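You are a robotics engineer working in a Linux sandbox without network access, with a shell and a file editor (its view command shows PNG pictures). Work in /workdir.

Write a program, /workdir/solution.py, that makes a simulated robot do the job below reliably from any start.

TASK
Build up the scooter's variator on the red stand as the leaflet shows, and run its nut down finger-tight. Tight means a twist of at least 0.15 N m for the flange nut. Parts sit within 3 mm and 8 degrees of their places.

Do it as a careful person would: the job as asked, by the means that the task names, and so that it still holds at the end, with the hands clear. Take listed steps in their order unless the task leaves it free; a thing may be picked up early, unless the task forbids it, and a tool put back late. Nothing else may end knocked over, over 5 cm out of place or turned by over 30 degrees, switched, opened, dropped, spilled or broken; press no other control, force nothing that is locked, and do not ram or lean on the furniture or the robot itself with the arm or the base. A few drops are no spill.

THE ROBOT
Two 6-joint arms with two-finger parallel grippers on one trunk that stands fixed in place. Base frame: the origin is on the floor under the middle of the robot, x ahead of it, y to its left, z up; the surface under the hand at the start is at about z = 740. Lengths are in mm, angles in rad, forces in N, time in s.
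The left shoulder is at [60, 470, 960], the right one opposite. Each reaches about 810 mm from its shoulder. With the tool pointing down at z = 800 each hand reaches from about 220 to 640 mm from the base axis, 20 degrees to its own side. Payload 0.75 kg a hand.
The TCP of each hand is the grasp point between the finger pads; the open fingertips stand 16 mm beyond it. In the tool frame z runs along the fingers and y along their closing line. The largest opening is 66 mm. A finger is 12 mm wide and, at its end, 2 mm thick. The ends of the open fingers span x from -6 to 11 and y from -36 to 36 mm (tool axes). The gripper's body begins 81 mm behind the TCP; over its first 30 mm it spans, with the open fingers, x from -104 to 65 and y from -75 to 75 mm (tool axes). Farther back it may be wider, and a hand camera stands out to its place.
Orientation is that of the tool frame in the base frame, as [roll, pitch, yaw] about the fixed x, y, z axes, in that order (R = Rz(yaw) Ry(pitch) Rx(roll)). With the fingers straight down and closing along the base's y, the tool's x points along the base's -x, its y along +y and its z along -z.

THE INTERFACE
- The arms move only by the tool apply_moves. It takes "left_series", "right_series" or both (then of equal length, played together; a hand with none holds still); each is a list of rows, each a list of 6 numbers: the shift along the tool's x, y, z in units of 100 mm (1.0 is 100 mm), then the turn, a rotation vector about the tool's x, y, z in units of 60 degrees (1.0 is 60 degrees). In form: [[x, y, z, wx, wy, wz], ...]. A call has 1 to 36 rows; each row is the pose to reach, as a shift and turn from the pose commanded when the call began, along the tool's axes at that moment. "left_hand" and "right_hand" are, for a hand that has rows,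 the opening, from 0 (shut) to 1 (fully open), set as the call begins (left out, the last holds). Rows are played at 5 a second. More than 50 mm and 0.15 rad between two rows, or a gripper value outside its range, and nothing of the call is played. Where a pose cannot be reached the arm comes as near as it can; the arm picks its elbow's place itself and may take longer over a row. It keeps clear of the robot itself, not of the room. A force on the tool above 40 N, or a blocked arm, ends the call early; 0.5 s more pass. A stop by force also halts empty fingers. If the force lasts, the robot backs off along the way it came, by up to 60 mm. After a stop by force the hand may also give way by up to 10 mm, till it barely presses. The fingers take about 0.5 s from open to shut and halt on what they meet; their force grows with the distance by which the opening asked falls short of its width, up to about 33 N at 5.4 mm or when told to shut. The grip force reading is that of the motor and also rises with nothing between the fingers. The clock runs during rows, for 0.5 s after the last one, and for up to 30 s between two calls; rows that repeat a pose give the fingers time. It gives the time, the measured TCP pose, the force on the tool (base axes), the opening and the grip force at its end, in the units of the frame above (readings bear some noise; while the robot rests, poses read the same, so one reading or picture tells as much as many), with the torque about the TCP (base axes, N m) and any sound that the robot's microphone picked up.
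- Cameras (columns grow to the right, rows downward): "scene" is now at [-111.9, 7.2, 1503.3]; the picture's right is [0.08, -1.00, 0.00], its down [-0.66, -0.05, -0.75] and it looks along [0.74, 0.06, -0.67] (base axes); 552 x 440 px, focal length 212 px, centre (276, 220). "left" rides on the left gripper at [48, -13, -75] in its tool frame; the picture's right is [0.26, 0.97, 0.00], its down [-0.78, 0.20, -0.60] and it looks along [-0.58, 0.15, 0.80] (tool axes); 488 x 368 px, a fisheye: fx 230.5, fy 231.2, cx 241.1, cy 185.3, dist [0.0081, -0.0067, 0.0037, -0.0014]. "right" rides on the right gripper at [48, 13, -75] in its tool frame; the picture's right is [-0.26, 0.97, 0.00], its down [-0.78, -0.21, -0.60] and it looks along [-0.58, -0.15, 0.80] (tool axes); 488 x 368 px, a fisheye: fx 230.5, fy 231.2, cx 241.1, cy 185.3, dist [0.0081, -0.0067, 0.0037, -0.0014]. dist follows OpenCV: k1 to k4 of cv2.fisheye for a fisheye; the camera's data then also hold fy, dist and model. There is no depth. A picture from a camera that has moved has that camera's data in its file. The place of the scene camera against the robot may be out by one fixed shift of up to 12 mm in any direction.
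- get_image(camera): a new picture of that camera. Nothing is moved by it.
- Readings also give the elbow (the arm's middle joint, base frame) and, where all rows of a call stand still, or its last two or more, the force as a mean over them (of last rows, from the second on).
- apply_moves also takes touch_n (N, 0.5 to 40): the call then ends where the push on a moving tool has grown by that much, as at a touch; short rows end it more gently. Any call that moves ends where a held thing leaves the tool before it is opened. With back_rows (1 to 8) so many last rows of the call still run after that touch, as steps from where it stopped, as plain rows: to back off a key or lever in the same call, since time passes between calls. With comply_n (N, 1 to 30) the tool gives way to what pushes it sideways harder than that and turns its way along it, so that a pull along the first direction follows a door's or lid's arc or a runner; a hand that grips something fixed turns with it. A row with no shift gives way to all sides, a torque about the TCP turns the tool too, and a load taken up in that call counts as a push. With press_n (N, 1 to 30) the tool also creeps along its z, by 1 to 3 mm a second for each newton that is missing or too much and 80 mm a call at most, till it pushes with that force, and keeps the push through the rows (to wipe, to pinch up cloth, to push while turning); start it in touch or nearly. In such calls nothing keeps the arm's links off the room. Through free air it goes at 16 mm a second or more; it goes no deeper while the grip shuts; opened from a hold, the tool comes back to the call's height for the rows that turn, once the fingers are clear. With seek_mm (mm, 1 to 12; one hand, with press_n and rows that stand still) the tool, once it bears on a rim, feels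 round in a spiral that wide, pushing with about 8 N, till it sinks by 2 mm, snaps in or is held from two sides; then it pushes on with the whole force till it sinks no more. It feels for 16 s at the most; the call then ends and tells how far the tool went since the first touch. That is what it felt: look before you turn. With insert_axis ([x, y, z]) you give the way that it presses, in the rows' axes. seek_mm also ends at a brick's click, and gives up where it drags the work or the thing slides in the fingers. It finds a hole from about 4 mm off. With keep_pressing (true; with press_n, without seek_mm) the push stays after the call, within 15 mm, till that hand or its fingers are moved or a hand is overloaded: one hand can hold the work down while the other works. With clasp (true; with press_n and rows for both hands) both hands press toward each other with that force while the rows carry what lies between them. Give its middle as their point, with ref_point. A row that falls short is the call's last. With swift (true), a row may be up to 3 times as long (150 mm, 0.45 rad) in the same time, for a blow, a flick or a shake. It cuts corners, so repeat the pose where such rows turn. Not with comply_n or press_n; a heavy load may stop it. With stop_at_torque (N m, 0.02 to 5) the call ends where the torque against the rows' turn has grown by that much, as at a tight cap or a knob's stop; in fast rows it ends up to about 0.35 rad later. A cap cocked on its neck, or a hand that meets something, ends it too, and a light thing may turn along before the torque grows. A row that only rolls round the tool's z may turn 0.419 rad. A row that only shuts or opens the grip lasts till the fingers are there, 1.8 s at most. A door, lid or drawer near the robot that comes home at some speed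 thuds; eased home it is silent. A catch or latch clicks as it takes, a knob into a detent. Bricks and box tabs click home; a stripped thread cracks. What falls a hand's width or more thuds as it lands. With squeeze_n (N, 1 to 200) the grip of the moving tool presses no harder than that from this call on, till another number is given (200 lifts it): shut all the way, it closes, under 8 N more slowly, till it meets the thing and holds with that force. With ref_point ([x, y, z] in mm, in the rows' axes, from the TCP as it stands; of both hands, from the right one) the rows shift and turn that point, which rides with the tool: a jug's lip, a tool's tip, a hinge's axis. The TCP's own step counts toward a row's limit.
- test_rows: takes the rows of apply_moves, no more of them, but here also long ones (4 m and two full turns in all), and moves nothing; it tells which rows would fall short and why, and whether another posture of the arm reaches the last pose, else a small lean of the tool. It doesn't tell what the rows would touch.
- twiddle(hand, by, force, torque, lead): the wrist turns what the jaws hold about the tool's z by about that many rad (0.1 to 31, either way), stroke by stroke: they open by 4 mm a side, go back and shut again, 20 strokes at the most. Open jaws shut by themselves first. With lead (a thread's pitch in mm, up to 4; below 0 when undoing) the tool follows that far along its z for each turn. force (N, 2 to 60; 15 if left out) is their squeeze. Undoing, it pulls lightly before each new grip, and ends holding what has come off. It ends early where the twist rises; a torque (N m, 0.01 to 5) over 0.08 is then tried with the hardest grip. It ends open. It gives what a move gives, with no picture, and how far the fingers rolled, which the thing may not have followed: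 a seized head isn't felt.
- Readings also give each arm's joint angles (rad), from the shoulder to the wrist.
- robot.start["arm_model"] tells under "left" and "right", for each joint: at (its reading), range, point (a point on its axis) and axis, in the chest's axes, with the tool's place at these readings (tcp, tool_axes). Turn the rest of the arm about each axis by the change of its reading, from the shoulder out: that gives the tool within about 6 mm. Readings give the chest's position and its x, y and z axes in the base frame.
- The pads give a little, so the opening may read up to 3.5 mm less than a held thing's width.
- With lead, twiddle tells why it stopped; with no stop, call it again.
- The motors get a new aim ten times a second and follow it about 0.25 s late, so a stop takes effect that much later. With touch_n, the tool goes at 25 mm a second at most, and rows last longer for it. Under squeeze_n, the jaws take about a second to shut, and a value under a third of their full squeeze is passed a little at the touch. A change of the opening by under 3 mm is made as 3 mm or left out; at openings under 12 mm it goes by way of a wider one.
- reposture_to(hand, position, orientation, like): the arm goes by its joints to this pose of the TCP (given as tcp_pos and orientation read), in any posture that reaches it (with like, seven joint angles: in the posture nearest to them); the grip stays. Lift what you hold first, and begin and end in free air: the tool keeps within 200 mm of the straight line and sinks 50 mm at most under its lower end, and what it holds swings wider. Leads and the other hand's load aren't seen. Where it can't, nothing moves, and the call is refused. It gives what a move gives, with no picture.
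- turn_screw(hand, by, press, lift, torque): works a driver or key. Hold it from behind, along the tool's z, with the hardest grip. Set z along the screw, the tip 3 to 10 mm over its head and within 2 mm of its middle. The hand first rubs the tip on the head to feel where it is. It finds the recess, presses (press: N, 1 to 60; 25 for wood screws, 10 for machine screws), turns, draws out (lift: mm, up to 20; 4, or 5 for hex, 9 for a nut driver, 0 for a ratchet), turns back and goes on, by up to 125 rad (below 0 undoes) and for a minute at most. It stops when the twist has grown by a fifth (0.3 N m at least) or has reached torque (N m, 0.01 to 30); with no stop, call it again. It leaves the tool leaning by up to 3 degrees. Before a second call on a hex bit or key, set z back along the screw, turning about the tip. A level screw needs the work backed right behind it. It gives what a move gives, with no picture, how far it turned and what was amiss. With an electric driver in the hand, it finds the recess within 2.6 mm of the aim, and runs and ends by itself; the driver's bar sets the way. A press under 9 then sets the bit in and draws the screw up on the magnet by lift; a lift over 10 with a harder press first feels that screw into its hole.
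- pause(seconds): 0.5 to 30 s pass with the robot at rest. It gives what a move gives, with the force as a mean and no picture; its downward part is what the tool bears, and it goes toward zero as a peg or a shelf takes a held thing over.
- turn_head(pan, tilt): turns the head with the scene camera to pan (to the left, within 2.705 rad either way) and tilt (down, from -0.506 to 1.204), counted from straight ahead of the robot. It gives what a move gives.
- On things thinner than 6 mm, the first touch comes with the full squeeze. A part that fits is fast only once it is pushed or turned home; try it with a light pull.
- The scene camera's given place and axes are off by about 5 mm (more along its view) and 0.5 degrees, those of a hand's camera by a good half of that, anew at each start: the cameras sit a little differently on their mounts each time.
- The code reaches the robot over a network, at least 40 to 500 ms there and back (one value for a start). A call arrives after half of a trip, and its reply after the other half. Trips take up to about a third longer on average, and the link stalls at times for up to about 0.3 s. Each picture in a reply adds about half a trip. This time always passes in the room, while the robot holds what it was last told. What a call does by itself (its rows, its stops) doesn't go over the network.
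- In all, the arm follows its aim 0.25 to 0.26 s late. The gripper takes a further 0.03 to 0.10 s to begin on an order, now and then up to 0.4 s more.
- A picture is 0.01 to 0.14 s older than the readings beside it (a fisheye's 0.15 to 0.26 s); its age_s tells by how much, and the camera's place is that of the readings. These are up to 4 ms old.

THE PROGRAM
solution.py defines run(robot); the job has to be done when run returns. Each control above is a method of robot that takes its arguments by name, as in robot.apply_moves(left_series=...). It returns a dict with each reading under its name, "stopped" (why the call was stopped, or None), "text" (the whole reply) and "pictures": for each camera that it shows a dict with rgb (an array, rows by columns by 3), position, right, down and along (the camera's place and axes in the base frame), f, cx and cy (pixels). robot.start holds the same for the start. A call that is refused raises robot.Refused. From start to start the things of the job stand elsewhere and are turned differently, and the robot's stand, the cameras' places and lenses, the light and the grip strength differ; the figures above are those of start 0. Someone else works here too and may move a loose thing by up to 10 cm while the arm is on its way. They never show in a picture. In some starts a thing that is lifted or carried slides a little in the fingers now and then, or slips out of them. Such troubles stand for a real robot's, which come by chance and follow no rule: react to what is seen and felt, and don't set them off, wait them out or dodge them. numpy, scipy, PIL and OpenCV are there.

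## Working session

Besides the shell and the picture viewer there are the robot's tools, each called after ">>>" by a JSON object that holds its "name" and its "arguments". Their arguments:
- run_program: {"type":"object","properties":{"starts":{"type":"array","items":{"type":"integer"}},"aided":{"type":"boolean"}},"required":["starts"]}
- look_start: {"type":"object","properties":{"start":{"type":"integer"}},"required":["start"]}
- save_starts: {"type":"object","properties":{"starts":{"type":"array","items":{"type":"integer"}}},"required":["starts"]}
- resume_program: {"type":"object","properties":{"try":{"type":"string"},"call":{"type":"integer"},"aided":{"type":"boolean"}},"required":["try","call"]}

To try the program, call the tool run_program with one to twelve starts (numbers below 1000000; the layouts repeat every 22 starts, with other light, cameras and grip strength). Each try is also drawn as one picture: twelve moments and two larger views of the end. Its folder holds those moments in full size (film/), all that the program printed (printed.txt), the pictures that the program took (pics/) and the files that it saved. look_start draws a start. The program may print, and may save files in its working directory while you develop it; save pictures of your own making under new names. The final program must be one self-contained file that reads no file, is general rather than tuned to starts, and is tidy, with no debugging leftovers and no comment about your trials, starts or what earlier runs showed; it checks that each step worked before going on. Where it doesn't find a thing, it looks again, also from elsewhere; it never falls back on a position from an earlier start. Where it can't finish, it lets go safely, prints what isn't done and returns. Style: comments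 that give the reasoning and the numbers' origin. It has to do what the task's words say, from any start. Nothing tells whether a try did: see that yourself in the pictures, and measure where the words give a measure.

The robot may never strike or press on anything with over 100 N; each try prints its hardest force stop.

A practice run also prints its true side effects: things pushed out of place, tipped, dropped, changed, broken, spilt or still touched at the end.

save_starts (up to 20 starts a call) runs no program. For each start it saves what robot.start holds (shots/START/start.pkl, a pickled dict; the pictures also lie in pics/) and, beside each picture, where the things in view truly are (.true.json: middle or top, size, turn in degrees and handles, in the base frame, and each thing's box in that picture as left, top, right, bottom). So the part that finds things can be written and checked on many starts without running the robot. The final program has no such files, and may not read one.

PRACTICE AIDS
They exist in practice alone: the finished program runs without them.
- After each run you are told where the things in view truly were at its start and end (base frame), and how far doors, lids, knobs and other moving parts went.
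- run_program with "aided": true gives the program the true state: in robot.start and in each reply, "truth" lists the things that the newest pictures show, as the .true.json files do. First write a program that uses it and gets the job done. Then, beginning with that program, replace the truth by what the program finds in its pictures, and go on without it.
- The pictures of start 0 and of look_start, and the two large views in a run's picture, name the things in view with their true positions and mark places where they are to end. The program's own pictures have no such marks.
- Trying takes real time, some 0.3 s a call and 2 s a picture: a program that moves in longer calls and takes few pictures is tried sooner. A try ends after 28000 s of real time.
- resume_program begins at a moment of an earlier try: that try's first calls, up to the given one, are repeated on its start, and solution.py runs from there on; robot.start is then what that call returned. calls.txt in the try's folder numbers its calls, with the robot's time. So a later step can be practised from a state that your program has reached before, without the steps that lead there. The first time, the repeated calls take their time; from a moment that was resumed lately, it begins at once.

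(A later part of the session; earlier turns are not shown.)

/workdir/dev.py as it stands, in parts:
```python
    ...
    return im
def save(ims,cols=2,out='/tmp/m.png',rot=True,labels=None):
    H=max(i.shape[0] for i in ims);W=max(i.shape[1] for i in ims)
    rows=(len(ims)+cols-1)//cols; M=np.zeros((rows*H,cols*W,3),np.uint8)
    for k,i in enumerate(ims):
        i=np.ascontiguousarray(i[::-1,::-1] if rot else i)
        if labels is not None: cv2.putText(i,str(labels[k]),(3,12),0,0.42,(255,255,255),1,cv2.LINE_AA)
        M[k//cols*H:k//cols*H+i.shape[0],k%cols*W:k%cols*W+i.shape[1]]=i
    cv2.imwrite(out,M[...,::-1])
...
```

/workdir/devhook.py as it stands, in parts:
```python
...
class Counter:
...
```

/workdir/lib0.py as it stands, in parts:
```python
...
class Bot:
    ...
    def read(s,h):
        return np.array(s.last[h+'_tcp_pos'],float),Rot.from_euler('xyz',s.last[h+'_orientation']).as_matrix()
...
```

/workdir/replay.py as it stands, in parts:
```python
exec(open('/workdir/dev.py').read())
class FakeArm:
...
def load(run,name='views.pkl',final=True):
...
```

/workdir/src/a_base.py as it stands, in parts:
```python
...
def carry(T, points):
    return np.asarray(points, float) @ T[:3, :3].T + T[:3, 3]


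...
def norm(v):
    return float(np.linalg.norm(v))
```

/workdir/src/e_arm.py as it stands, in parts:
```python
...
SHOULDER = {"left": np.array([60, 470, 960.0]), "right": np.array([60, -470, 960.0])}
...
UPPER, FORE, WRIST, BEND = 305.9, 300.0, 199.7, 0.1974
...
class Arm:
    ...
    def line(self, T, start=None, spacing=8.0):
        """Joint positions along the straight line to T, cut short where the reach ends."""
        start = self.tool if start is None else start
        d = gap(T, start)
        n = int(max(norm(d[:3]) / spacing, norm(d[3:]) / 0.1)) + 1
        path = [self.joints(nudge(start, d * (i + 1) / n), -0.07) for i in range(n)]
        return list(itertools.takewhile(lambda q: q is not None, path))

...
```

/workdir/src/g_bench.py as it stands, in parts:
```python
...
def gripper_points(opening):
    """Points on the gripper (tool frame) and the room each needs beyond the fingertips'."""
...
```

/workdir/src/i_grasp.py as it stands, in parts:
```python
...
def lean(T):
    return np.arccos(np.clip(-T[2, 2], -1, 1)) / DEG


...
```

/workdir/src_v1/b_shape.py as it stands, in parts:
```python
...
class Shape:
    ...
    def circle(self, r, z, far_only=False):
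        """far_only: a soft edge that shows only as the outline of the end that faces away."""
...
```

```bash
cd /workdir; cat > t31.py <<'E'
exec(open('/workdir/dev.py').read())
import re,collections
D=pickle.load(open('runs/022_start67/tests.pkl','rb'))
print(collections.Counter(re.sub(r'[-\d.]+[, ]*','',t)[:150] for _,_,t in D).most_common(12))
for T,q,t in sorted(D,key=lambda d:abs(d[1][3]))[60::3]:
    w=T[:3,3]-WRIST*T[:3,2]
    print(q,w.round(),'%.0f'%norm((w-SHOULDER['left'])[:2]),'%.0f'%lean(T),re.sub(r'\(1 is at the shoulder\)|left hand would fall short:','',t)[:110])
E
python3 t31.py
```

```text
[('every row is in reach', 157), ('left hand would fall short: row (row : joint at its end (is at the shoulder); short by mm and rad; another posture of the arm reaches the last pose)', 41), ("left hand would fall short: row (row : the arm would meet the robot's body; short by mm and rad; no clear posture reaches the last pose from here; it ", 30), ("left hand would fall short: row (row : the arm would meet the robot's body; short by mm and rad; no clear posture reaches the last pose from here)", 10), ('left hand would fall short: row (row : joint at its end (is at the shoulder); short by mm and rad; no clear posture reaches the last pose from here; i', 9), ("left hand would fall short: row (row : the arm can't take that pose from this posture; short by mm and rad; another posture of the arm reaches the las", 8), ("left hand would fall short: row (row : the arm would meet the robot's body; short by mm and rad; another posture of the arm reaches the last pose)", 3), ("left hand would fall short: row (row : the arm can't take that pose from this posture; short by mm and rad; no clear posture reaches the last pose fro", 2)]
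[-1.09  0.4   2.34  0.8   0.73  1.69] [194. 214. 937.] 289 30  row 17, 18, 19, 20 (row 17: the arm would meet the robot's body; short by 5.0 mm and 0.07 rad; no clear postu
[ 0.25  0.5   2.23 -0.81  1.02  0.64] [368. 548. 919.] 318 44 every row is in reach
[-0.88  0.36  2.29  0.83  0.44 -1.24] [255. 237. 956.] 304 21 every row is in reach
[-0.68  0.25  2.39  0.83  0.39  1.84] [273. 296. 973.] 275 21  row 20 (row 20: joint 6 at its end ; short by 4.0 mm and 0.855 rad; another posture of the arm reaches the la
[-0.43  0.31  2.35  0.86  0.48  2.1 ] [320. 350. 960.] 287 22  row 20 (row 20: joint 6 at its end ; short by 4.0 mm and 0.908 rad; another posture of the arm reaches the la
[-1.01  0.37  2.41  0.89  0.79 -2.81] [205. 242. 938.] 270 35 every row is in reach
[-0.05  0.61  2.28 -0.9   0.99  2.39] [355. 454. 882.] 296 49 every row is in reach
[-0.56  0.31  2.42 -0.91  0.47  0.24] [288. 326. 952.] 269 22 every row is in reach
[-1.15  0.64  1.99  0.93  0.92  0.36] [211. 129. 902.] 373 40 every row is in reach
[-1.16  0.42  2.33  0.95  0.56  1.69] [177. 202. 933.] 293 26  row 17, 18, 19, 20 (row 17: the arm would meet the robot's body; short by 15.0 mm and 0.192 rad; no clear pos
[-0.76  0.28  2.49  0.97  0.6   0.71] [240. 298. 951.] 249 28 every row is in reach
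[-1.38  0.74  1.95  0.98  1.19 -2.3 ] [131.  99. 871.] 378 56  row 19, 20 (row 19: the arm would meet the robot's body; short by 10.0 mm and 0.035 rad; no clear posture rea
[-0.82  0.37  2.26  1.01  0.55 -2.74] [273. 242. 957.] 312 29 every row is in reach
[-0.32  0.52  2.24 -1.03  1.05 -2.48] [356. 372. 913.] 312 51 every row is in reach
[-0.21  0.53  2.26 -1.03  0.79 -0.66] [361. 407. 908.] 308 38 every row is in reach
[-0.05  0.39  2.55 -1.04  0.68 -2.35] [288. 459. 921.] 229 35  row 20 (row 20: the arm would meet the robot's body; short by 6.0 mm and 2.042 rad; another posture of the ar
[-0.51  0.15  2.58 -1.05  0.38  2.17] [256. 361. 973.] 224 22 every row is in reach
[ 0.04  0.17  2.7  -1.06  0.43  2.17] [249. 478. 957.] 189 22 every row is in reach
[-0.11  0.41  2.49 -1.07  0.85  0.33] [304. 443. 920.] 246 44 every row is in reach
[ 0.33  0.43  2.49 -1.1   0.63  2.48] [292. 550. 915.] 246 32 every row is in reach
[-1.28  0.54  2.14  1.11  0.65  1.97] [156. 145. 919.] 339 34  row 16, 17, 18, 19, 20 (row 16: joint 6 at its end ; short by 5.0 mm and 1.484 rad; no clear posture reaches 
[-1.04  0.52  2.18  1.13  0.58  0.15] [227. 187. 920.] 329 31 every row is in reach
[-0.56  0.58  2.04 -1.18  0.7   0.83] [368. 276. 918.] 364 38 every row is in reach
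[-1.02  0.56  2.28  1.2   1.01  2.77] [217. 216. 896.] 298 54  row 14, 15, 16, 17, 18, 19, 20 (row 14: joint 6 at its end ; short by 5.0 mm and 1.623 rad; another posture o
[-1.15  0.62  1.93  1.22  0.51 -1.97] [218. 114. 922.] 390 35 every row is in reach
[-0.66  0.42  2.27 -1.25  0.57  2.16] [303. 282. 939.] 308 34 every row is in reach
[-0.99  0.51  2.21  1.27  0.64  2.21] [237. 200. 919.] 323 36  row 16, 17, 18, 19, 20 (row 16: joint 6 at its end ; short by 5.0 mm and 1.344 rad; another posture of the ar
[-0.82  0.64  2.3   1.3   0.96 -1.74] [255. 259. 870.] 287 53 every row is in reach
[-0.48  0.42  2.4  -1.31  0.49  1.96] [302. 345. 926.] 272 29 every row is in reach
[-1.19  0.67  1.96  1.34  0.77  0.18] [203. 118. 896.] 380 45 every row is in reach
[ 0.15  0.39  2.6  -1.36  0.72  1.61] [272. 503. 918.] 214 40 every row is in reach
[ 0.03  0.43  2.34 -1.37  0.63 -1.01] [349. 477. 929.] 289 37 every row is in reach
[-1.21  0.5   2.18  1.4   0.61  1.32] [177. 161. 927.] 330 39  row 18, 19, 20 (row 18: the arm would meet the robot's body; short by 18.0 mm and 6.056 rad; no clear posture
[ 0.    0.49  2.24 -1.42  0.57  0.17] [375. 472. 923.] 315 37 every row is in reach
[-1.14  0.69  1.92  1.51  0.72 -2.65] [222. 117. 892.] 389 48 every row is in reach
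[-0.76  0.39  2.24  1.54  0.37 -1.67] [289. 251. 952.] 317 35 every row is in reach
[-1.36  0.49  2.69  1.58  0.96  1.35] [ 98. 290. 896.] 184 55  row 13, 14, 15, 16, 17, 18, 19, 20 (row 13: the arm would meet the robot's body; short by 6.0 mm and 0.122 ra
[-0.24  0.58  2.19 -1.66  0.76  1.63] [373. 392. 898.] 322 49 every row is in reach
[-1.4   0.68  2.06  1.68  0.73 -1.23] [119. 123. 879.] 352 49  row 18, 19, 20 (row 18: the arm would meet the robot's body; short by 4.0 mm and 0.017 rad; no clear posture 
[-1.01  0.35  2.66  1.73  0.74 -2.3 ] [165. 303. 923.] 197 44 every row is in reach
[-0.14  0.47  2.22 -1.76  0.35 -2.14] [376. 425. 930.] 319 35 every row is in reach
[-0.2   0.28  2.53 -1.78  0.44 -0.45] [294. 424. 949.] 238 34 every row is in reach
[-0.48  0.59  2.26  1.84  0.75  1.49] [330. 330. 888.] 304 49  row 18, 19, 20 (row 18: the arm can't take that pose from this posture; short by 5.0 mm and 1.693 rad; anothe
[-1.19  0.59  2.19  1.89  0.76 -1.67] [180. 170. 896.] 323 53 every row is in reach
[-1.24  0.56  2.69  1.9   0.99  1.74] [118. 302. 885.] 178 55  row 14, 15, 16, 17, 18, 19, 20 (row 14: the arm can't take that pose from this posture; short by 4.0 mm and 2
[-0.41  0.35  2.4  -1.92  0.4   1.29] [310. 362. 944.] 273 37 every row is in reach
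[-0.01  0.67  2.23 -1.98  0.82  2.22] [366. 467. 868.] 306 54 every row is in reach
[-1.32  0.6   2.68  1.99  0.97 -0.53] [104. 298. 876.] 177 53  row 17, 18, 19, 20 (row 17: the arm would meet the robot's body; short by 11.0 mm and 0.105 rad; no clear pos
[-0.58  0.49  2.5   2.    0.62  1.71] [261. 339. 900.] 240 40  row 16 (row 16: the arm can't take that pose from this posture; short by 5.0 mm and 1.641 rad; another postur
[-1.27  0.38  2.65  2.03  0.76 -1.55] [119. 279. 918.] 200 47  row 19, 20 (row 19: the arm would meet the robot's body; short by 24.0 mm and 0.122 rad; no clear posture rea
[-0.31  0.4   2.4   2.13  0.35 -2.16] [320. 387. 931.] 273 35 every row is in reach
[-1.07  0.42  2.45  2.17  0.47  2.24] [183. 244. 921.] 257 38  row 13, 14, 15, 16, 17, 18, 19, 20 (row 13: joint 6 at its end ; short by 5.0 mm and 1.326 rad; another postu
[-0.95  0.31  2.59  2.22  0.66  0.24] [188. 290. 935.] 221 47  row 20 (row 20: joint 4 at its end ; short by 5.0 mm and 0.855 rad; no clear posture reaches the last pose fr
[-0.9   0.34  2.47  2.24  0.39 -0.87] [219. 271. 938.] 254 37 every row is in reach
[-0.54  0.59  2.74  2.32  1.09  0.91] [198. 388. 881.] 161 55  row 17, 18, 19, 20 (row 17: joint 4 at its end ; short by 4.0 mm and 1.169 rad; another posture of the arm re
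[-0.56  0.53  2.39  2.43  0.71  2.3 ] [287. 328. 895.] 268 50  row 14 (row 14: the arm can't take that pose from this posture; short by 4.0 mm and 1.449 rad; another postur
[-0.8   0.44  2.32 -2.48  0.31 -2.59] [264. 259. 927.] 293 37  row 16, 17, 18, 19, 20 (row 16: joint 4 at its end ; short by 5.0 mm and 0.768 rad; another posture of the ar
[-0.93  0.24  2.68  2.52  0.35 -1.25] [178. 314. 945.] 195 32  row 20 (row 20: the arm would meet the robot's body; short by 26.0 mm and 0.105 rad; no clear posture reaches
[-0.4   0.27  2.53  2.57  0.28 -0.68] [279. 378. 949.] 238 34 every row is in reach
[-0.49  0.41  2.36 -2.6   0.36 -2.55] [311. 336. 933.] 285 41  row 15, 16, 17, 18, 19, 20 (row 15: joint 4 at its end ; short by 6.0 mm and 0.838 rad; another posture of th
[-0.43  0.34  2.55  2.61  0.25  2.02] [270. 373. 933.] 231 28  row 14, 15, 16, 17, 18, 19, 20 (row 14: joint 4 at its end ; short by 4.0 mm and 0.925 rad; another posture o
[-0.46  0.49  2.51  2.65  0.84  1.58] [273. 365. 899.] 237 55  row 15, 16, 17, 18, 19, 20 (row 15: joint 4 at its end ; short by 4.0 mm and 1.082 rad; another posture of th
[-0.86  0.41  2.43 -2.68  0.38  1.82] [231. 271. 925.] 262 38 every row is in reach
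[-0.15  0.29  2.61 -2.79  0.16  1.77] [274. 438. 939.] 216 23 every row is in reach
[-0.16  0.53  2.52 -2.81  0.86  1.07] [290. 433. 891.] 233 55 every row is in reach
[-0.54  0.7   2.75  2.83  1.21 -1.22] [189. 394. 865.] 150 53 every row is in reach
[-0.62  0.47  2.62 -2.87  0.79 -0.91] [227. 350. 902.] 206 48  row 20 (row 20: the arm would meet the robot's body; short by 6.0 mm and 0.82 rad; no clear posture reaches t
```

```bash
cd /workdir; cat > t31.py <<'E'
exec(open('/workdir/dev.py').read())
import re,collections
D=pickle.load(open('runs/022_start67/tests.pkl','rb'))
import matplotlib; matplotlib.use('Agg'); import matplotlib.pyplot as plt
fig,ax=plt.subplots(1,3,figsize=(16,6))
for T,q,t in D:
    bad='no clear posture' in t
    w=T[:3,3]-WRIST*T[:3,2]
    g=carry(T,gripper_points(40)[0]); k=g[:,0].argmin()
    ax[0].plot(w[0],w[1],'rx' if bad else 'g.')
    ax[1].plot(g[k,0],g[k,1],'rx' if bad else 'g.')
    ax[2].plot(w[0],g[k,0],'rx' if bad else 'g.')
    if bad and w[0]>200: print(q,w.round(),g[k].round(),t[-200:])
for a in ax: a.grid()
plt.tight_layout(); plt.savefig('/tmp/m.png',dpi=75)
E
python3 t31.py
```

```text
Traceback (most recent call last):
  File "/workdir/t31.py", line 4, in <module>
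    import matplotlib; matplotlib.use('Agg'); import matplotlib.pyplot as plt
    ^^^^^^^^^^^^^^^^^
ModuleNotFoundError: No module named 'matplotlib'
```

View /tmp/m.png

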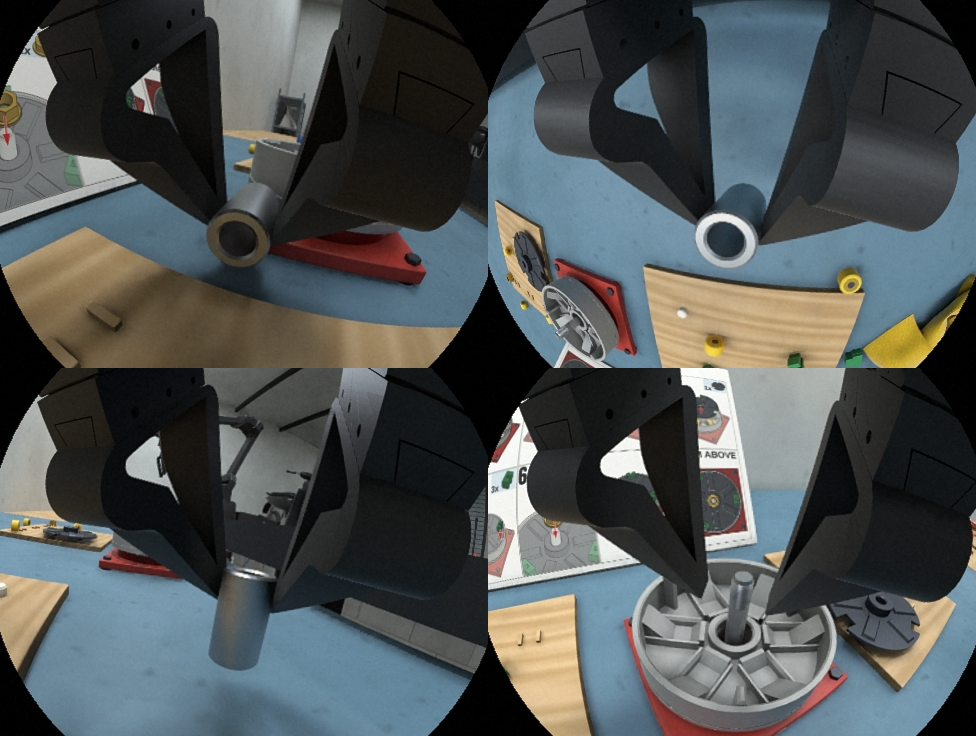

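```bash
cd /workdir; cat > t31.py <<'E'
exec(open('/workdir/dev.py').read())
import re,collections
D=pickle.load(open('runs/022_start67/tests.pkl','rb'))
im=np.full((620,1260,3),255,np.uint8)
def pl(k,x,y,bad): cv2.circle(im,(int(k*420+x),int(610-y)),3,(0,0,255) if bad else (0,160,0),-1)
for k in range(3):
    for x in range(0,401,50): cv2.line(im,(k*420+x,10),(k*420+x,610),(220,220,220)); cv2.putText(im,str(x),(k*420+x,618),0,0.3,(0,0,0))
    for y in range(0,601,50): cv2.line(im,(k*420,610-y),(k*420+400,610-y),(220,220,220)); cv2.putText(im,str(y),(k*420,610-y),0,0.3,(0,0,0))
for T,q,t in D:
    bad='no clear posture' in t
    w=T[:3,3]-WRIST*T[:3,2]
    g=carry(T,gripper_points(40)[0]); k=g[:,0].argmin()
    pl(0,w[0],w[1],bad); pl(1,g[k,0],g[k,1],bad); pl(2,g[k,0],(g[k,2]-740)*2,bad)
    if bad and w[0]>200: print(q,w.round(),g[k].round(),t[-200:])
cv2.imwrite('/tmp/m.png',im)
E
python3 t31.py
```

```text
[-1.27  0.78  1.53  0.44  1.09 -0.73] [200.  16. 929.] [133.  42. 817.]  20: the arm would meet the robot's body; short by 6.0 mm and 0.017 rad; no clear posture reaches the last pose from here; it does with the tool turned by [-0.175, 0.192, 0.0] rad about the base axes)
[-0.82  0.23  2.52  1.54  0.35  0.61] [224. 294. 960.] [163. 340. 824.]  20: the arm would meet the robot's body; short by 9.0 mm and 0.052 rad; no clear posture reaches the last pose from here; it does with the tool turned by [0.227, 0.07, 0.122] rad about the base axes)
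[-0.23  0.31  2.76 -2.61  0.5  -0.24] [227. 431. 928.] [146. 379. 805.] : the arm would meet the robot's body; short by 13.0 mm and 0.052 rad; no clear posture reaches the last pose from here; it does with the tool turned by [-0.192, 0.105, -0.14] rad about the base axes)
[-1.13  0.61  2.12  0.7   1.16  0.34] [204. 162. 897.] [137. 193. 759.] 19: the arm would meet the robot's body; short by 10.0 mm and 0.087 rad; no clear posture reaches the last pose from here; it does with the tool turned by [0.07, 0.157, 0.192] rad about the base axes)
[-0.91  0.46  2.25 -1.88  0.3  -1.57] [251. 223. 929.] [130. 176. 843.] : the arm would meet the robot's body; short by 5.0 mm and 0.035 rad; no clear posture reaches the last pose from here; it does with the tool turned by [-0.209, 0.122, -0.105] rad about the base axes)
[-1.24  0.8   1.47  0.34  1.3  -0.03] [217.   9. 933.] [146.  97. 863.] 19: the arm would meet the robot's body; short by 5.0 mm and 0.035 rad; no clear posture reaches the last pose from here; it does with the tool turned by [-0.07, 0.227, 0.105] rad about the base axes)
[-0.96  0.44  2.47  1.1   0.71  2.56] [203. 265. 913.] [148. 394. 844.] t 6 at its end (1 is at the shoulder); short by 6.0 mm and 1.501 rad; no clear posture reaches the last pose from here; it does with the tool turned by [-0.209, 0.157, -0.035] rad about the base axes)
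[-0.62  0.47  2.62 -2.87  0.79 -0.91] [227. 350. 902.] [168. 221. 837.] 0: the arm would meet the robot's body; short by 6.0 mm and 0.82 rad; no clear posture reaches the last pose from here; it does with the tool turned by [-0.122, 0.105, -0.192] rad about the base axes)
[-1.22  0.75  1.76  0.49  1.37  0.81] [207.  71. 897.] [109. 128. 790.] 9: the arm would meet the robot's body; short by 12.0 mm and 0.122 rad; no clear posture reaches the last pose from here; it does with the tool turned by [0.297, 0.244, 0.349] rad about the base axes)
```

View /tmp/m.png

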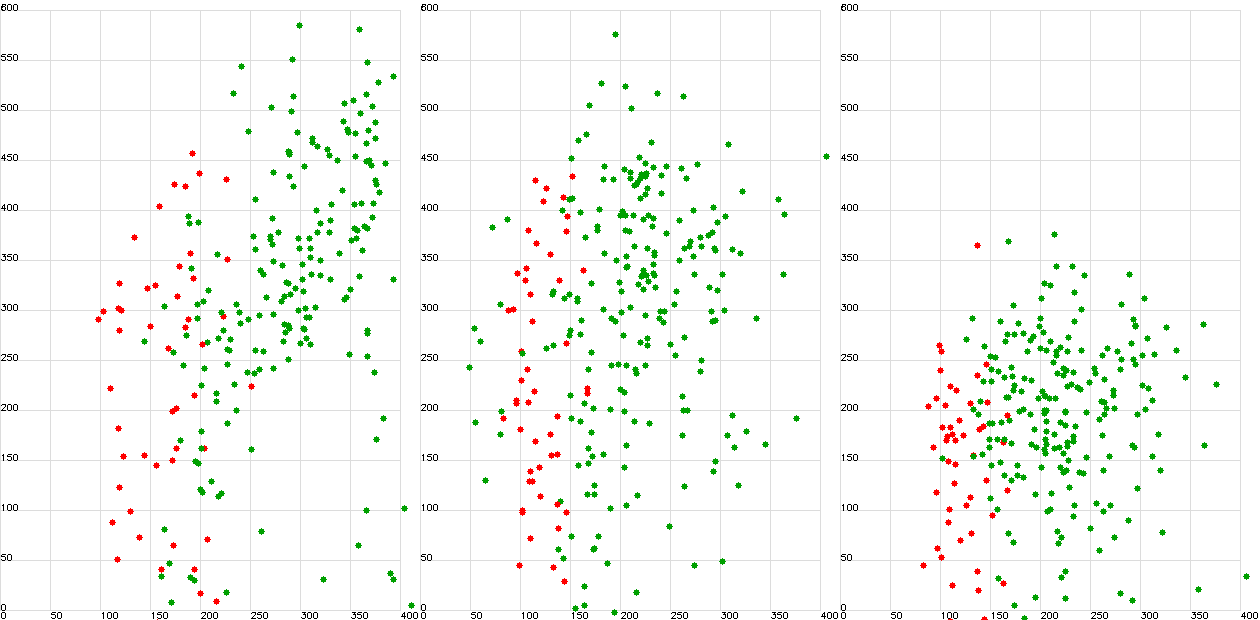

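```bash
cd /workdir; cat > t32.py <<'E'
exec(open('/workdir/dev.py').read())
D=pickle.load(open('runs/022_start67/tests.pkl','rb'))
bad=np.array(['no clear posture' in t for _,_,t in D]); Ts=[d[0] for d in D]
res=[]
# one sphere in the tool frame against a deck with front x0 and top z0
for c in itertools.product(range(-120,121,30),(0,40,80),range(-200,-40,30)):
    P=np.array([carry(T,[c,(c[0],-c[1],c[2])]) for T in Ts])
    for X0 in range(100,260,20):
        for Z0 in range(740,900,20):
            d=np.hypot(np.maximum(P[...,0]-X0,0),np.maximum(P[...,2]-Z0,0)).min(1)
            o=np.argsort(d); k=np.cumsum(np.where(bad[o],1,-1)); res.append((k.max(),c,X0,Z0,d[o][k.argmax()].round()))
res.sort(key=lambda r:-r[0]); print(bad.sum(),res[:8])
res=[]
G=gripper_points(40)[0]; P=np.array([carry(T,G) for T in Ts])
for X0 in range(60,260,10):
    for Z0 in range(740,900,10):
        d=np.hypot(np.maximum(P[...,0]-X0,0),np.maximum(P[...,2]-Z0,0)).min(1)
        o=np.argsort(d); k=np.cumsum(np.where(bad[o],1,-1)); res.append((k.max(),X0,Z0,d[o][k.argmax()].round(),d[bad].max().round(),(d[~bad]<=d[bad].max()).sum()))
res.sort(key=lambda r:-r[0]); print(res[:6]); res.sort(key=lambda r:r[-1]); print(res[:6])
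E
python3 t32.py
```

```text
51 [(np.int64(41), (-30, 0, -110), 120, 820, np.float64(124.0)), (np.int64(41), (-30, 0, -110), 140, 820, np.float64(104.0)), (np.int64(41), (-30, 0, -110), 160, 820, np.float64(84.0)), (np.int64(41), (-30, 0, -110), 200, 840, np.float64(44.0)), (np.int64(41), (-30, 0, -80), 240, 840, np.float64(18.0)), (np.int64(40), (-30, 0, -110), 100, 800, np.float64(147.0)), (np.int64(40), (-30, 0, -110), 100, 820, np.float64(144.0)), (np.int64(40), (-30, 0, -110), 160, 840, np.float64(84.0))]
[(np.int64(37), 60, 760, np.float64(97.0), np.float64(124.0), np.int64(34)), (np.int64(37), 80, 770, np.float64(75.0), np.float64(102.0), np.int64(34)), (np.int64(37), 80, 780, np.float64(65.0), np.float64(100.0), np.int64(34)), (np.int64(37), 80, 850, np.float64(68.0), np.float64(88.0), np.int64(31)), (np.int64(37), 90, 850, np.float64(58.0), np.float64(78.0), np.int64(30)), (np.int64(37), 100, 850, np.float64(48.0), np.float64(68.0), np.int64(30))]
[(np.int64(24), 170, 820, np.float64(0.0), np.float64(4.0), np.int64(27)), (np.int64(35), 110, 830, np.float64(39.0), np.float64(58.0), np.int64(28)), (np.int64(32), 150, 840, np.float64(2.0), np.float64(18.0), np.int64(28)), (np.int64(29), 160, 840, np.float64(0.0), np.float64(8.0), np.int64(28)), (np.int64(36), 70, 830, np.float64(77.0), np.float64(98.0), np.int64(29)), (np.int64(36), 80, 830, np.float64(69.0), np.float64(88.0), np.int64(29))]
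```

```bash
cd /workdir; cat >> t32.py <<'E'
P=np.array([carry(T,(-30,0,-110)) for T in Ts]); o=np.argsort(P[:,0])
print(' '.join(('*' if bad[i] else '')+'%.0f/%.0f/%.0f'%tuple(P[i]) for i in o[25:110]))
E
python3 t32.py | tail -1
```

```text
208/243/875 *208/92/829 *210/368/871 *211/230/808 *211/121/817 *211/46/818 *212/22/816 *212/407/851 *213/136/844 *214/142/878 *214/173/841 *215/108/862 *225/382/819 *225/205/816 *226/-15/819 227/276/883 228/75/851 *230/371/819 230/300/859 *232/331/852 *233/280/852 *235/189/843 235/-15/792 *235/403/835 235/116/898 236/358/878 *237/147/896 *238/388/842 238/104/875 *240/161/891 *241/23/843 241/95/832 *241/412/836 241/300/867 *242/285/868 243/409/855 *244/293/828 244/292/858 246/142/815 246/307/875 247/265/853 247/357/801 *249/22/848 249/309/858 249/60/885 250/106/814 250/89/845 250/436/818 250/303/882 251/246/856 251/402/871 252/227/862 253/126/854 253/181/854 253/299/902 254/-6/876 255/269/822 256/374/878 257/6/807 258/174/832 259/335/852 259/306/853 260/11/829 262/339/879 264/321/869 264/286/831 266/324/822 266/211/869 267/421/884 267/446/878 268/288/861 268/472/876 268/101/876 269/255/896 270/73/866 272/187/866 272/176/847 274/277/866 277/308/879 277/315/806 277/62/836 277/340/862 278/243/845 279/228/872 282/542/804
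```

```bash
cd /workdir; sed -n 136,260p runs/021_start67/printed.txt | grep -v "stand in\|at grasp\|pre-grasp" | cut -c1-170
```

```text
  examine 110 [('roller', '0.72', '[415.7 352.5 756.1 | z -0.14 0.01 0.99 yaw -4.4]'), ('roller', '0.66', '[418.7 352.0 748.2 | z -0.01 -0.01 1.00 yaw -0.0]')]
  examine 111 [('roller', '0.67', '[419.2 351.8 746.8 | z -0.02 -0.00 1.00 yaw -0.1]'), ('roller', '0.44', '[417.2 349.2 754.3 | z -0.07 -0.10 0.99 yaw 57.1]')]
plan roller cost 99 ('left', 20, 'lean 41', 32, False)
  hold 113 w 18.5 0.40 0.88 69 (0.8 -0.2 -2.4 | -0.3 0.2 -0.3)
  hold 114 w 18.5 0.83 0.95 70 (0.8 -0.2 -1.3 | -0.0 -0.7 -0.0)
   press 2 (1.4 -1.4 -2.3 | -0.3 -0.2 -0.4) [-2.8, 0.7, 9.4]
  laid [334.8 269.7 750.3 | z -0.50 -0.87 -0.00 yaw -0.5] foot 740.3 lean 50
  examine 115 [('roller', '0.77', '[335.9 274.9 750.6 | z -0.50 -0.86 0.00 yaw 140.6]'), ('roller', '0.39', '[335.1 273.6 749.8 | z 0.90 -0.43 0.01 yaw 127.9]')]
plan roller cost 10 ('left', 15, 'lean 0', 27, True)
  hold 117 w 13.6 0.63 0.67 55 (0.6 -0.1 -1.2 | 0.4 0.1 -0.1)
  hold 118 w 13.6 0.75 0.79 56 (0.2 -0.1 0.1 | 1.0 0.2 -0.3)
  down (0.4 -1.6 3.8 | -0.3 -0.4 -0.2) [0.3, -1.8, 4.8]
  seat roller 0.68 0.73 189 [-28.6 -16.5 41.1 | z 0.47 -0.88 0.03 yaw 28.1] (0.7 0.1 -0.0 | -1.5 -1.9 -0.0)
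CHECKPOINT roller1 call 374 cpu 64
  examine 121 [('roller', '0.49', '[499.6 -214.4 760.6 | z -0.44 0.89 0.09 yaw -52.8]'), ('nut', '0.28', '[499.5 -214.2 761.8 | z -0.43 0.90 0.13 yaw -154.4]')]
  examine 122 [('roller', '0.60', '[500.4 -214.4 758.8 | z -0.43 0.90 0.05 yaw -45.2]'), ('roller', '0.32', '[500.3 -212.9 756.4 | z -0.79 -0.60 0.09 yaw 39.6]')]
plan roller cost 13 ('right', 15, 'lean 3', 27, True)
  hold 124 w 13.6 0.72 0.77 37 (-0.8 -0.0 1.6 | -0.7 -0.3 -0.3)
  hold 125 w 13.6 0.63 0.68 44 (-0.1 0.1 -0.0 | -1.1 1.3 -0.2)
  down (-0.2 -0.5 2.8 | -0.2 0.2 0.2) [1.0, -0.9, 3.6]
  seat roller 0.62 0.71 182 [30.2 -17.8 41.6 | z -0.48 -0.87 -0.05 yaw -29.0] (1.3 0.6 0.3 | 2.7 1.0 -0.0)
CHECKPOINT roller2 call 396 cpu 67
  examine 128 [('roller', '0.80', '[509.9 231.3 759.4 | z 0.99 -0.12 0.02 yaw 158.7]'), ('roller', '0.38', '[511.0 230.8 756.9 | z 0.01 -0.01 1.00 yaw -0.5]')]
plan roller cost 14 ('left', 15, 'lean 1', 27, True)
  hold 130 w 14.0 0.78 0.81 63 (0.7 0.1 -0.4 | 0.1 -5.1 -0.2)
  hold 131 w 13.6 0.75 0.81 56 (-0.2 0.1 0.2 | 0.1 -0.0 0.2)
  down (-0.7 -0.1 2.2 | 0.1 0.3 0.3) [-2.0, 2.4, 5.7]
left arm stopped: stopped in row 6 (left hand): the held thing left the tool; the commanded pose is now the measured one
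  seat roller 0.67 0.74 167 [0.3 -34.1 41.7 | z -1.00 0.00 -0.04 yaw -90.2] (0.4 0.7 -0.3 | 2.0 -0.2 0.0)
CHECKPOINT roller3 call 421 cpu 69
  examine 134 [('roller', '0.79', '[569.5 304.5 758.6 | z 0.13 -0.99 0.05 yaw 95.9]'), ('roller', '0.40', '[568.8 305.7 759.0 | z -0.98 -0.18 -0.01 yaw -131.5]')]
plan roller cost 15 ('left', 15, 'lean 3', 27, True)
  hold 136 w 14.0 0.70 0.74 62 (-0.7 -0.0 -0.2 | 1.0 5.7 -0.8)
  hold 137 w 14.0 0.82 0.84 62 (0.0 -0.0 -0.1 | 0.2 -0.2 0.1)
  down (0.1 -0.4 4.1 | 0.1 -0.1 0.2) [1.0, -2.5, 7.0]
  seat roller 0.72 0.68 155 [-29.4 17.0 41.5 | z -0.49 -0.87 -0.06 yaw -28.3] (-0.4 0.4 -0.0 | 2.9 1.7 0.0)
CHECKPOINT roller4 call 441 cpu 70
  examine 140 [('nut', '0.59', '[585.7 -277.9 754.8 | z -0.02 -0.02 1.00 yaw 45.1]'), ('nut', '0.41', '[585.3 -277.8 746.2 | z 0.01 0.00 -1.00 yaw 15.2]')]
  examine 141 [('nut', '0.65', '[585.6 -277.9 754.9 | z -0.03 -0.03 1.00 yaw 44.5]'), ('nut', '0.41', '[586.3 -277.3 743.8 | z 0.06 0.07 -1.00 yaw 14.7]')]
  examine 142 [('roller', '0.81', '[609.6 -93.4 758.4 | z -0.98 -0.21 -0.01 yaw -177.9]'), ('roller', '0.32', '[611.3 -92.9 756.6 | z 0.01 -0.01 1.00 yaw 0.0]')]
plan roller cost 88 ('right', 20, 'lean 25', 32, False)
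  hold 144 w 18.5 0.74 0.75 76 (1.9 0.1 0.2 | -0.0 -2.7 -0.7)
  hold 145 w 18.5 0.62 0.65 74 (-0.0 -0.3 0.1 | -0.1 0.7 0.1)
   press 2 (-0.5 -0.2 -4.4 | 0.0 0.0 0.0) [0.4, 0.5, 7.2]
  laid [335.3 -270.0 749.7 | z 0.87 0.49 0.00 yaw 119.6] foot 739.7 lean 27
  examine 146 [('roller', '0.75', '[334.1 -270.1 751.0 | z 0.87 0.49 0.02 yaw 119.6]'), ('roller', '0.29', '[334.9 -271.1 750.1 | z -1.00 -0.05 0.02 yaw 36.8]')]
plan roller cost 14 ('right', 15, 'lean 1', 27, True)
  hold 148 w 14.0 0.64 0.68 55 (0.8 -0.2 0.9 | -1.7 -0.9 1.6)
  hold 149 w 14.0 0.62 0.68 61 (0.6 0.4 -1.1 | -0.2 0.2 0.5)
  down (-0.3 0.4 3.2 | -0.0 -0.1 0.0) [1.2, 2.9, 3.1]
  seat roller 0.69 0.70 148 [-0.6 34.1 41.0 | z -1.00 -0.05 0.08 yaw -87.1] (-0.4 0.0 0.6 | -4.6 2.9 -0.0)
CHECKPOINT roller5 call 483 cpu 75
  examine 152 [('roller', '0.82', '[655.2 -257.5 748.9 | z -1.00 0.09 -0.01 yaw -170.1]'), ('roller', '0.46', '[654.9 -257.8 749.9 | z -0.35 -0.94 0.01 yaw 44.5]')]
plan roller cost 81 ('right', 20, 'lean 16', 32, False)
  hold 154 w 18.5 0.58 0.63 88 (2.6 -0.1 1.0 | -0.0 -0.9 0.1)
  hold 155 w 18.5 0.59 0.64 88 (-0.3 -0.1 0.2 | 0.1 -0.2 0.1)
   press 2 (-0.1 -0.4 -5.7 | 0.0 0.0 -0.1) [-0.1, 1.3, 7.3]
  laid [334.9 -270.2 748.8 | z 0.87 0.50 0.01 yaw 120.0] foot 738.7 lean 16
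  examine 156 [('roller', '0.69', '[334.8 -270.6 750.1 | z 0.86 0.50 0.06 yaw 120.3]'), ('roller', '0.27', '[334.9 -270.6 750.4 | z 0.78 -0.63 -0.03 yaw -26.7]')]
plan roller cost 16 ('right', 15, 'lean 3', 27, True)
  hold 158 w 14.0 0.78 0.81 57 (-0.4 -0.4 1.7 | -2.2 0.6 -1.0)
  hold 159 w 14.0 0.77 0.79 62 (-0.0 -0.1 -0.3 | -0.7 -3.6 0.9)
  down (0.0 -0.7 2.3 | -0.2 -0.1 -0.1) [0.7, 1.0, 3.9]
  seat roller 0.77 0.82 159 [28.4 16.9 41.5 | z 0.50 -0.86 -0.07 yaw 30.3] (-0.7 0.5 -0.4 | 4.3 0.3 0.0)
CHECKPOINT roller6 call 522 cpu 77
  seat roller 0.67 0.72 170 [-28.7 -16.3 41.4 | z 0.47 -0.88 -0.05 yaw 28.3] (0.7 0.4 -0.2 | 2.9 -1.7 0.0)
  seat roller 0.68 0.70 169 [30.4 -17.7 41.8 | z -0.50 -0.86 0.02 yaw -30.3] (1.5 0.8 0.1 | -1.2 -0.3 0.0)
  seat roller 0.45 0.50 159 [-0.0 -32.2 43.4 | z -1.00 0.01 0.03 yaw -90.3] (-1.5 2.4 0.0 | -1.7 -0.3 -0.0)
  seat roller 0.69 0.74 184 [-29.3 17.0 41.5 | z -0.50 -0.87 0.02 yaw -30.2] (-0.3 0.4 -0.1 | -1.0 -0.2 -0.0)
  seat roller 0.69 0.75 164 [-0.2 34.3 41.1 | z -1.00 -0.04 0.05 yaw -87.5] (-0.6 0.1 0.2 | -2.8 2.5 -0.0)
  seat roller 0.65 0.68 171 [28.4 16.7 41.8 | z 0.53 -0.85 -0.07 yaw 31.9] (-0.8 0.8 -0.3 | 4.2 1.9 -0.0)
  examine 164 [('plate', '0.77', '[493.9 -110.9 763.4 | z 0.01 -0.00 1.00 yaw -161.5]'), ('plate', '0.58', '[494.0 -110.8 763.2 | z 0.01 -0.00 1.00 yaw 18.4]')]
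  examine 165 [('plate', '0.77', '[493.5 -111.0 764.1 | z 0.01 0.01 1.00 yaw -161.6]'), ('plate', '0.62', '[493.5 -111.0 764.2 | z 0.01 0.01 1.00 yaw 18.4]')]
plan plate cost 5 ('right', 30, 'lean 1', 42, True)
  hold 167 w 29.7 0.74 0.75 325 (-0.2 -0.1 -0.1 | 0.2 -1.0 0.2)
  hold 168 w 29.7 0.79 0.82 325 (0.0 -0.0 -0.0 | 0.0 -0.1 0.0)
  feel (0, 0) over (-0.1 -0.2 33.7 | -0.2 0.1 0.2) then (1.1 -0.1 23.3 | -0.0 -0.2 0.1) top 30.5 [3.7, 1.8, 0.3]
  hold 169 w 29.7 0.63 0.67 321 (0.4 -0.0 -0.9 | 0.0 4.6 -0.2)
  down (1.3 -0.5 1.5 | 0.0 -0.2 -0.1) [9.9, 13.3, -2.7]
  seat plate 0.80 0.88 751 [-0.1 0.1 60.0 | z -0.00 0.00 1.00 yaw 0.2] (-0.1 0.1 1.0 | -0.2 -0.2 0.2)
CHECKPOINT plate1 call 554 cpu 81
```

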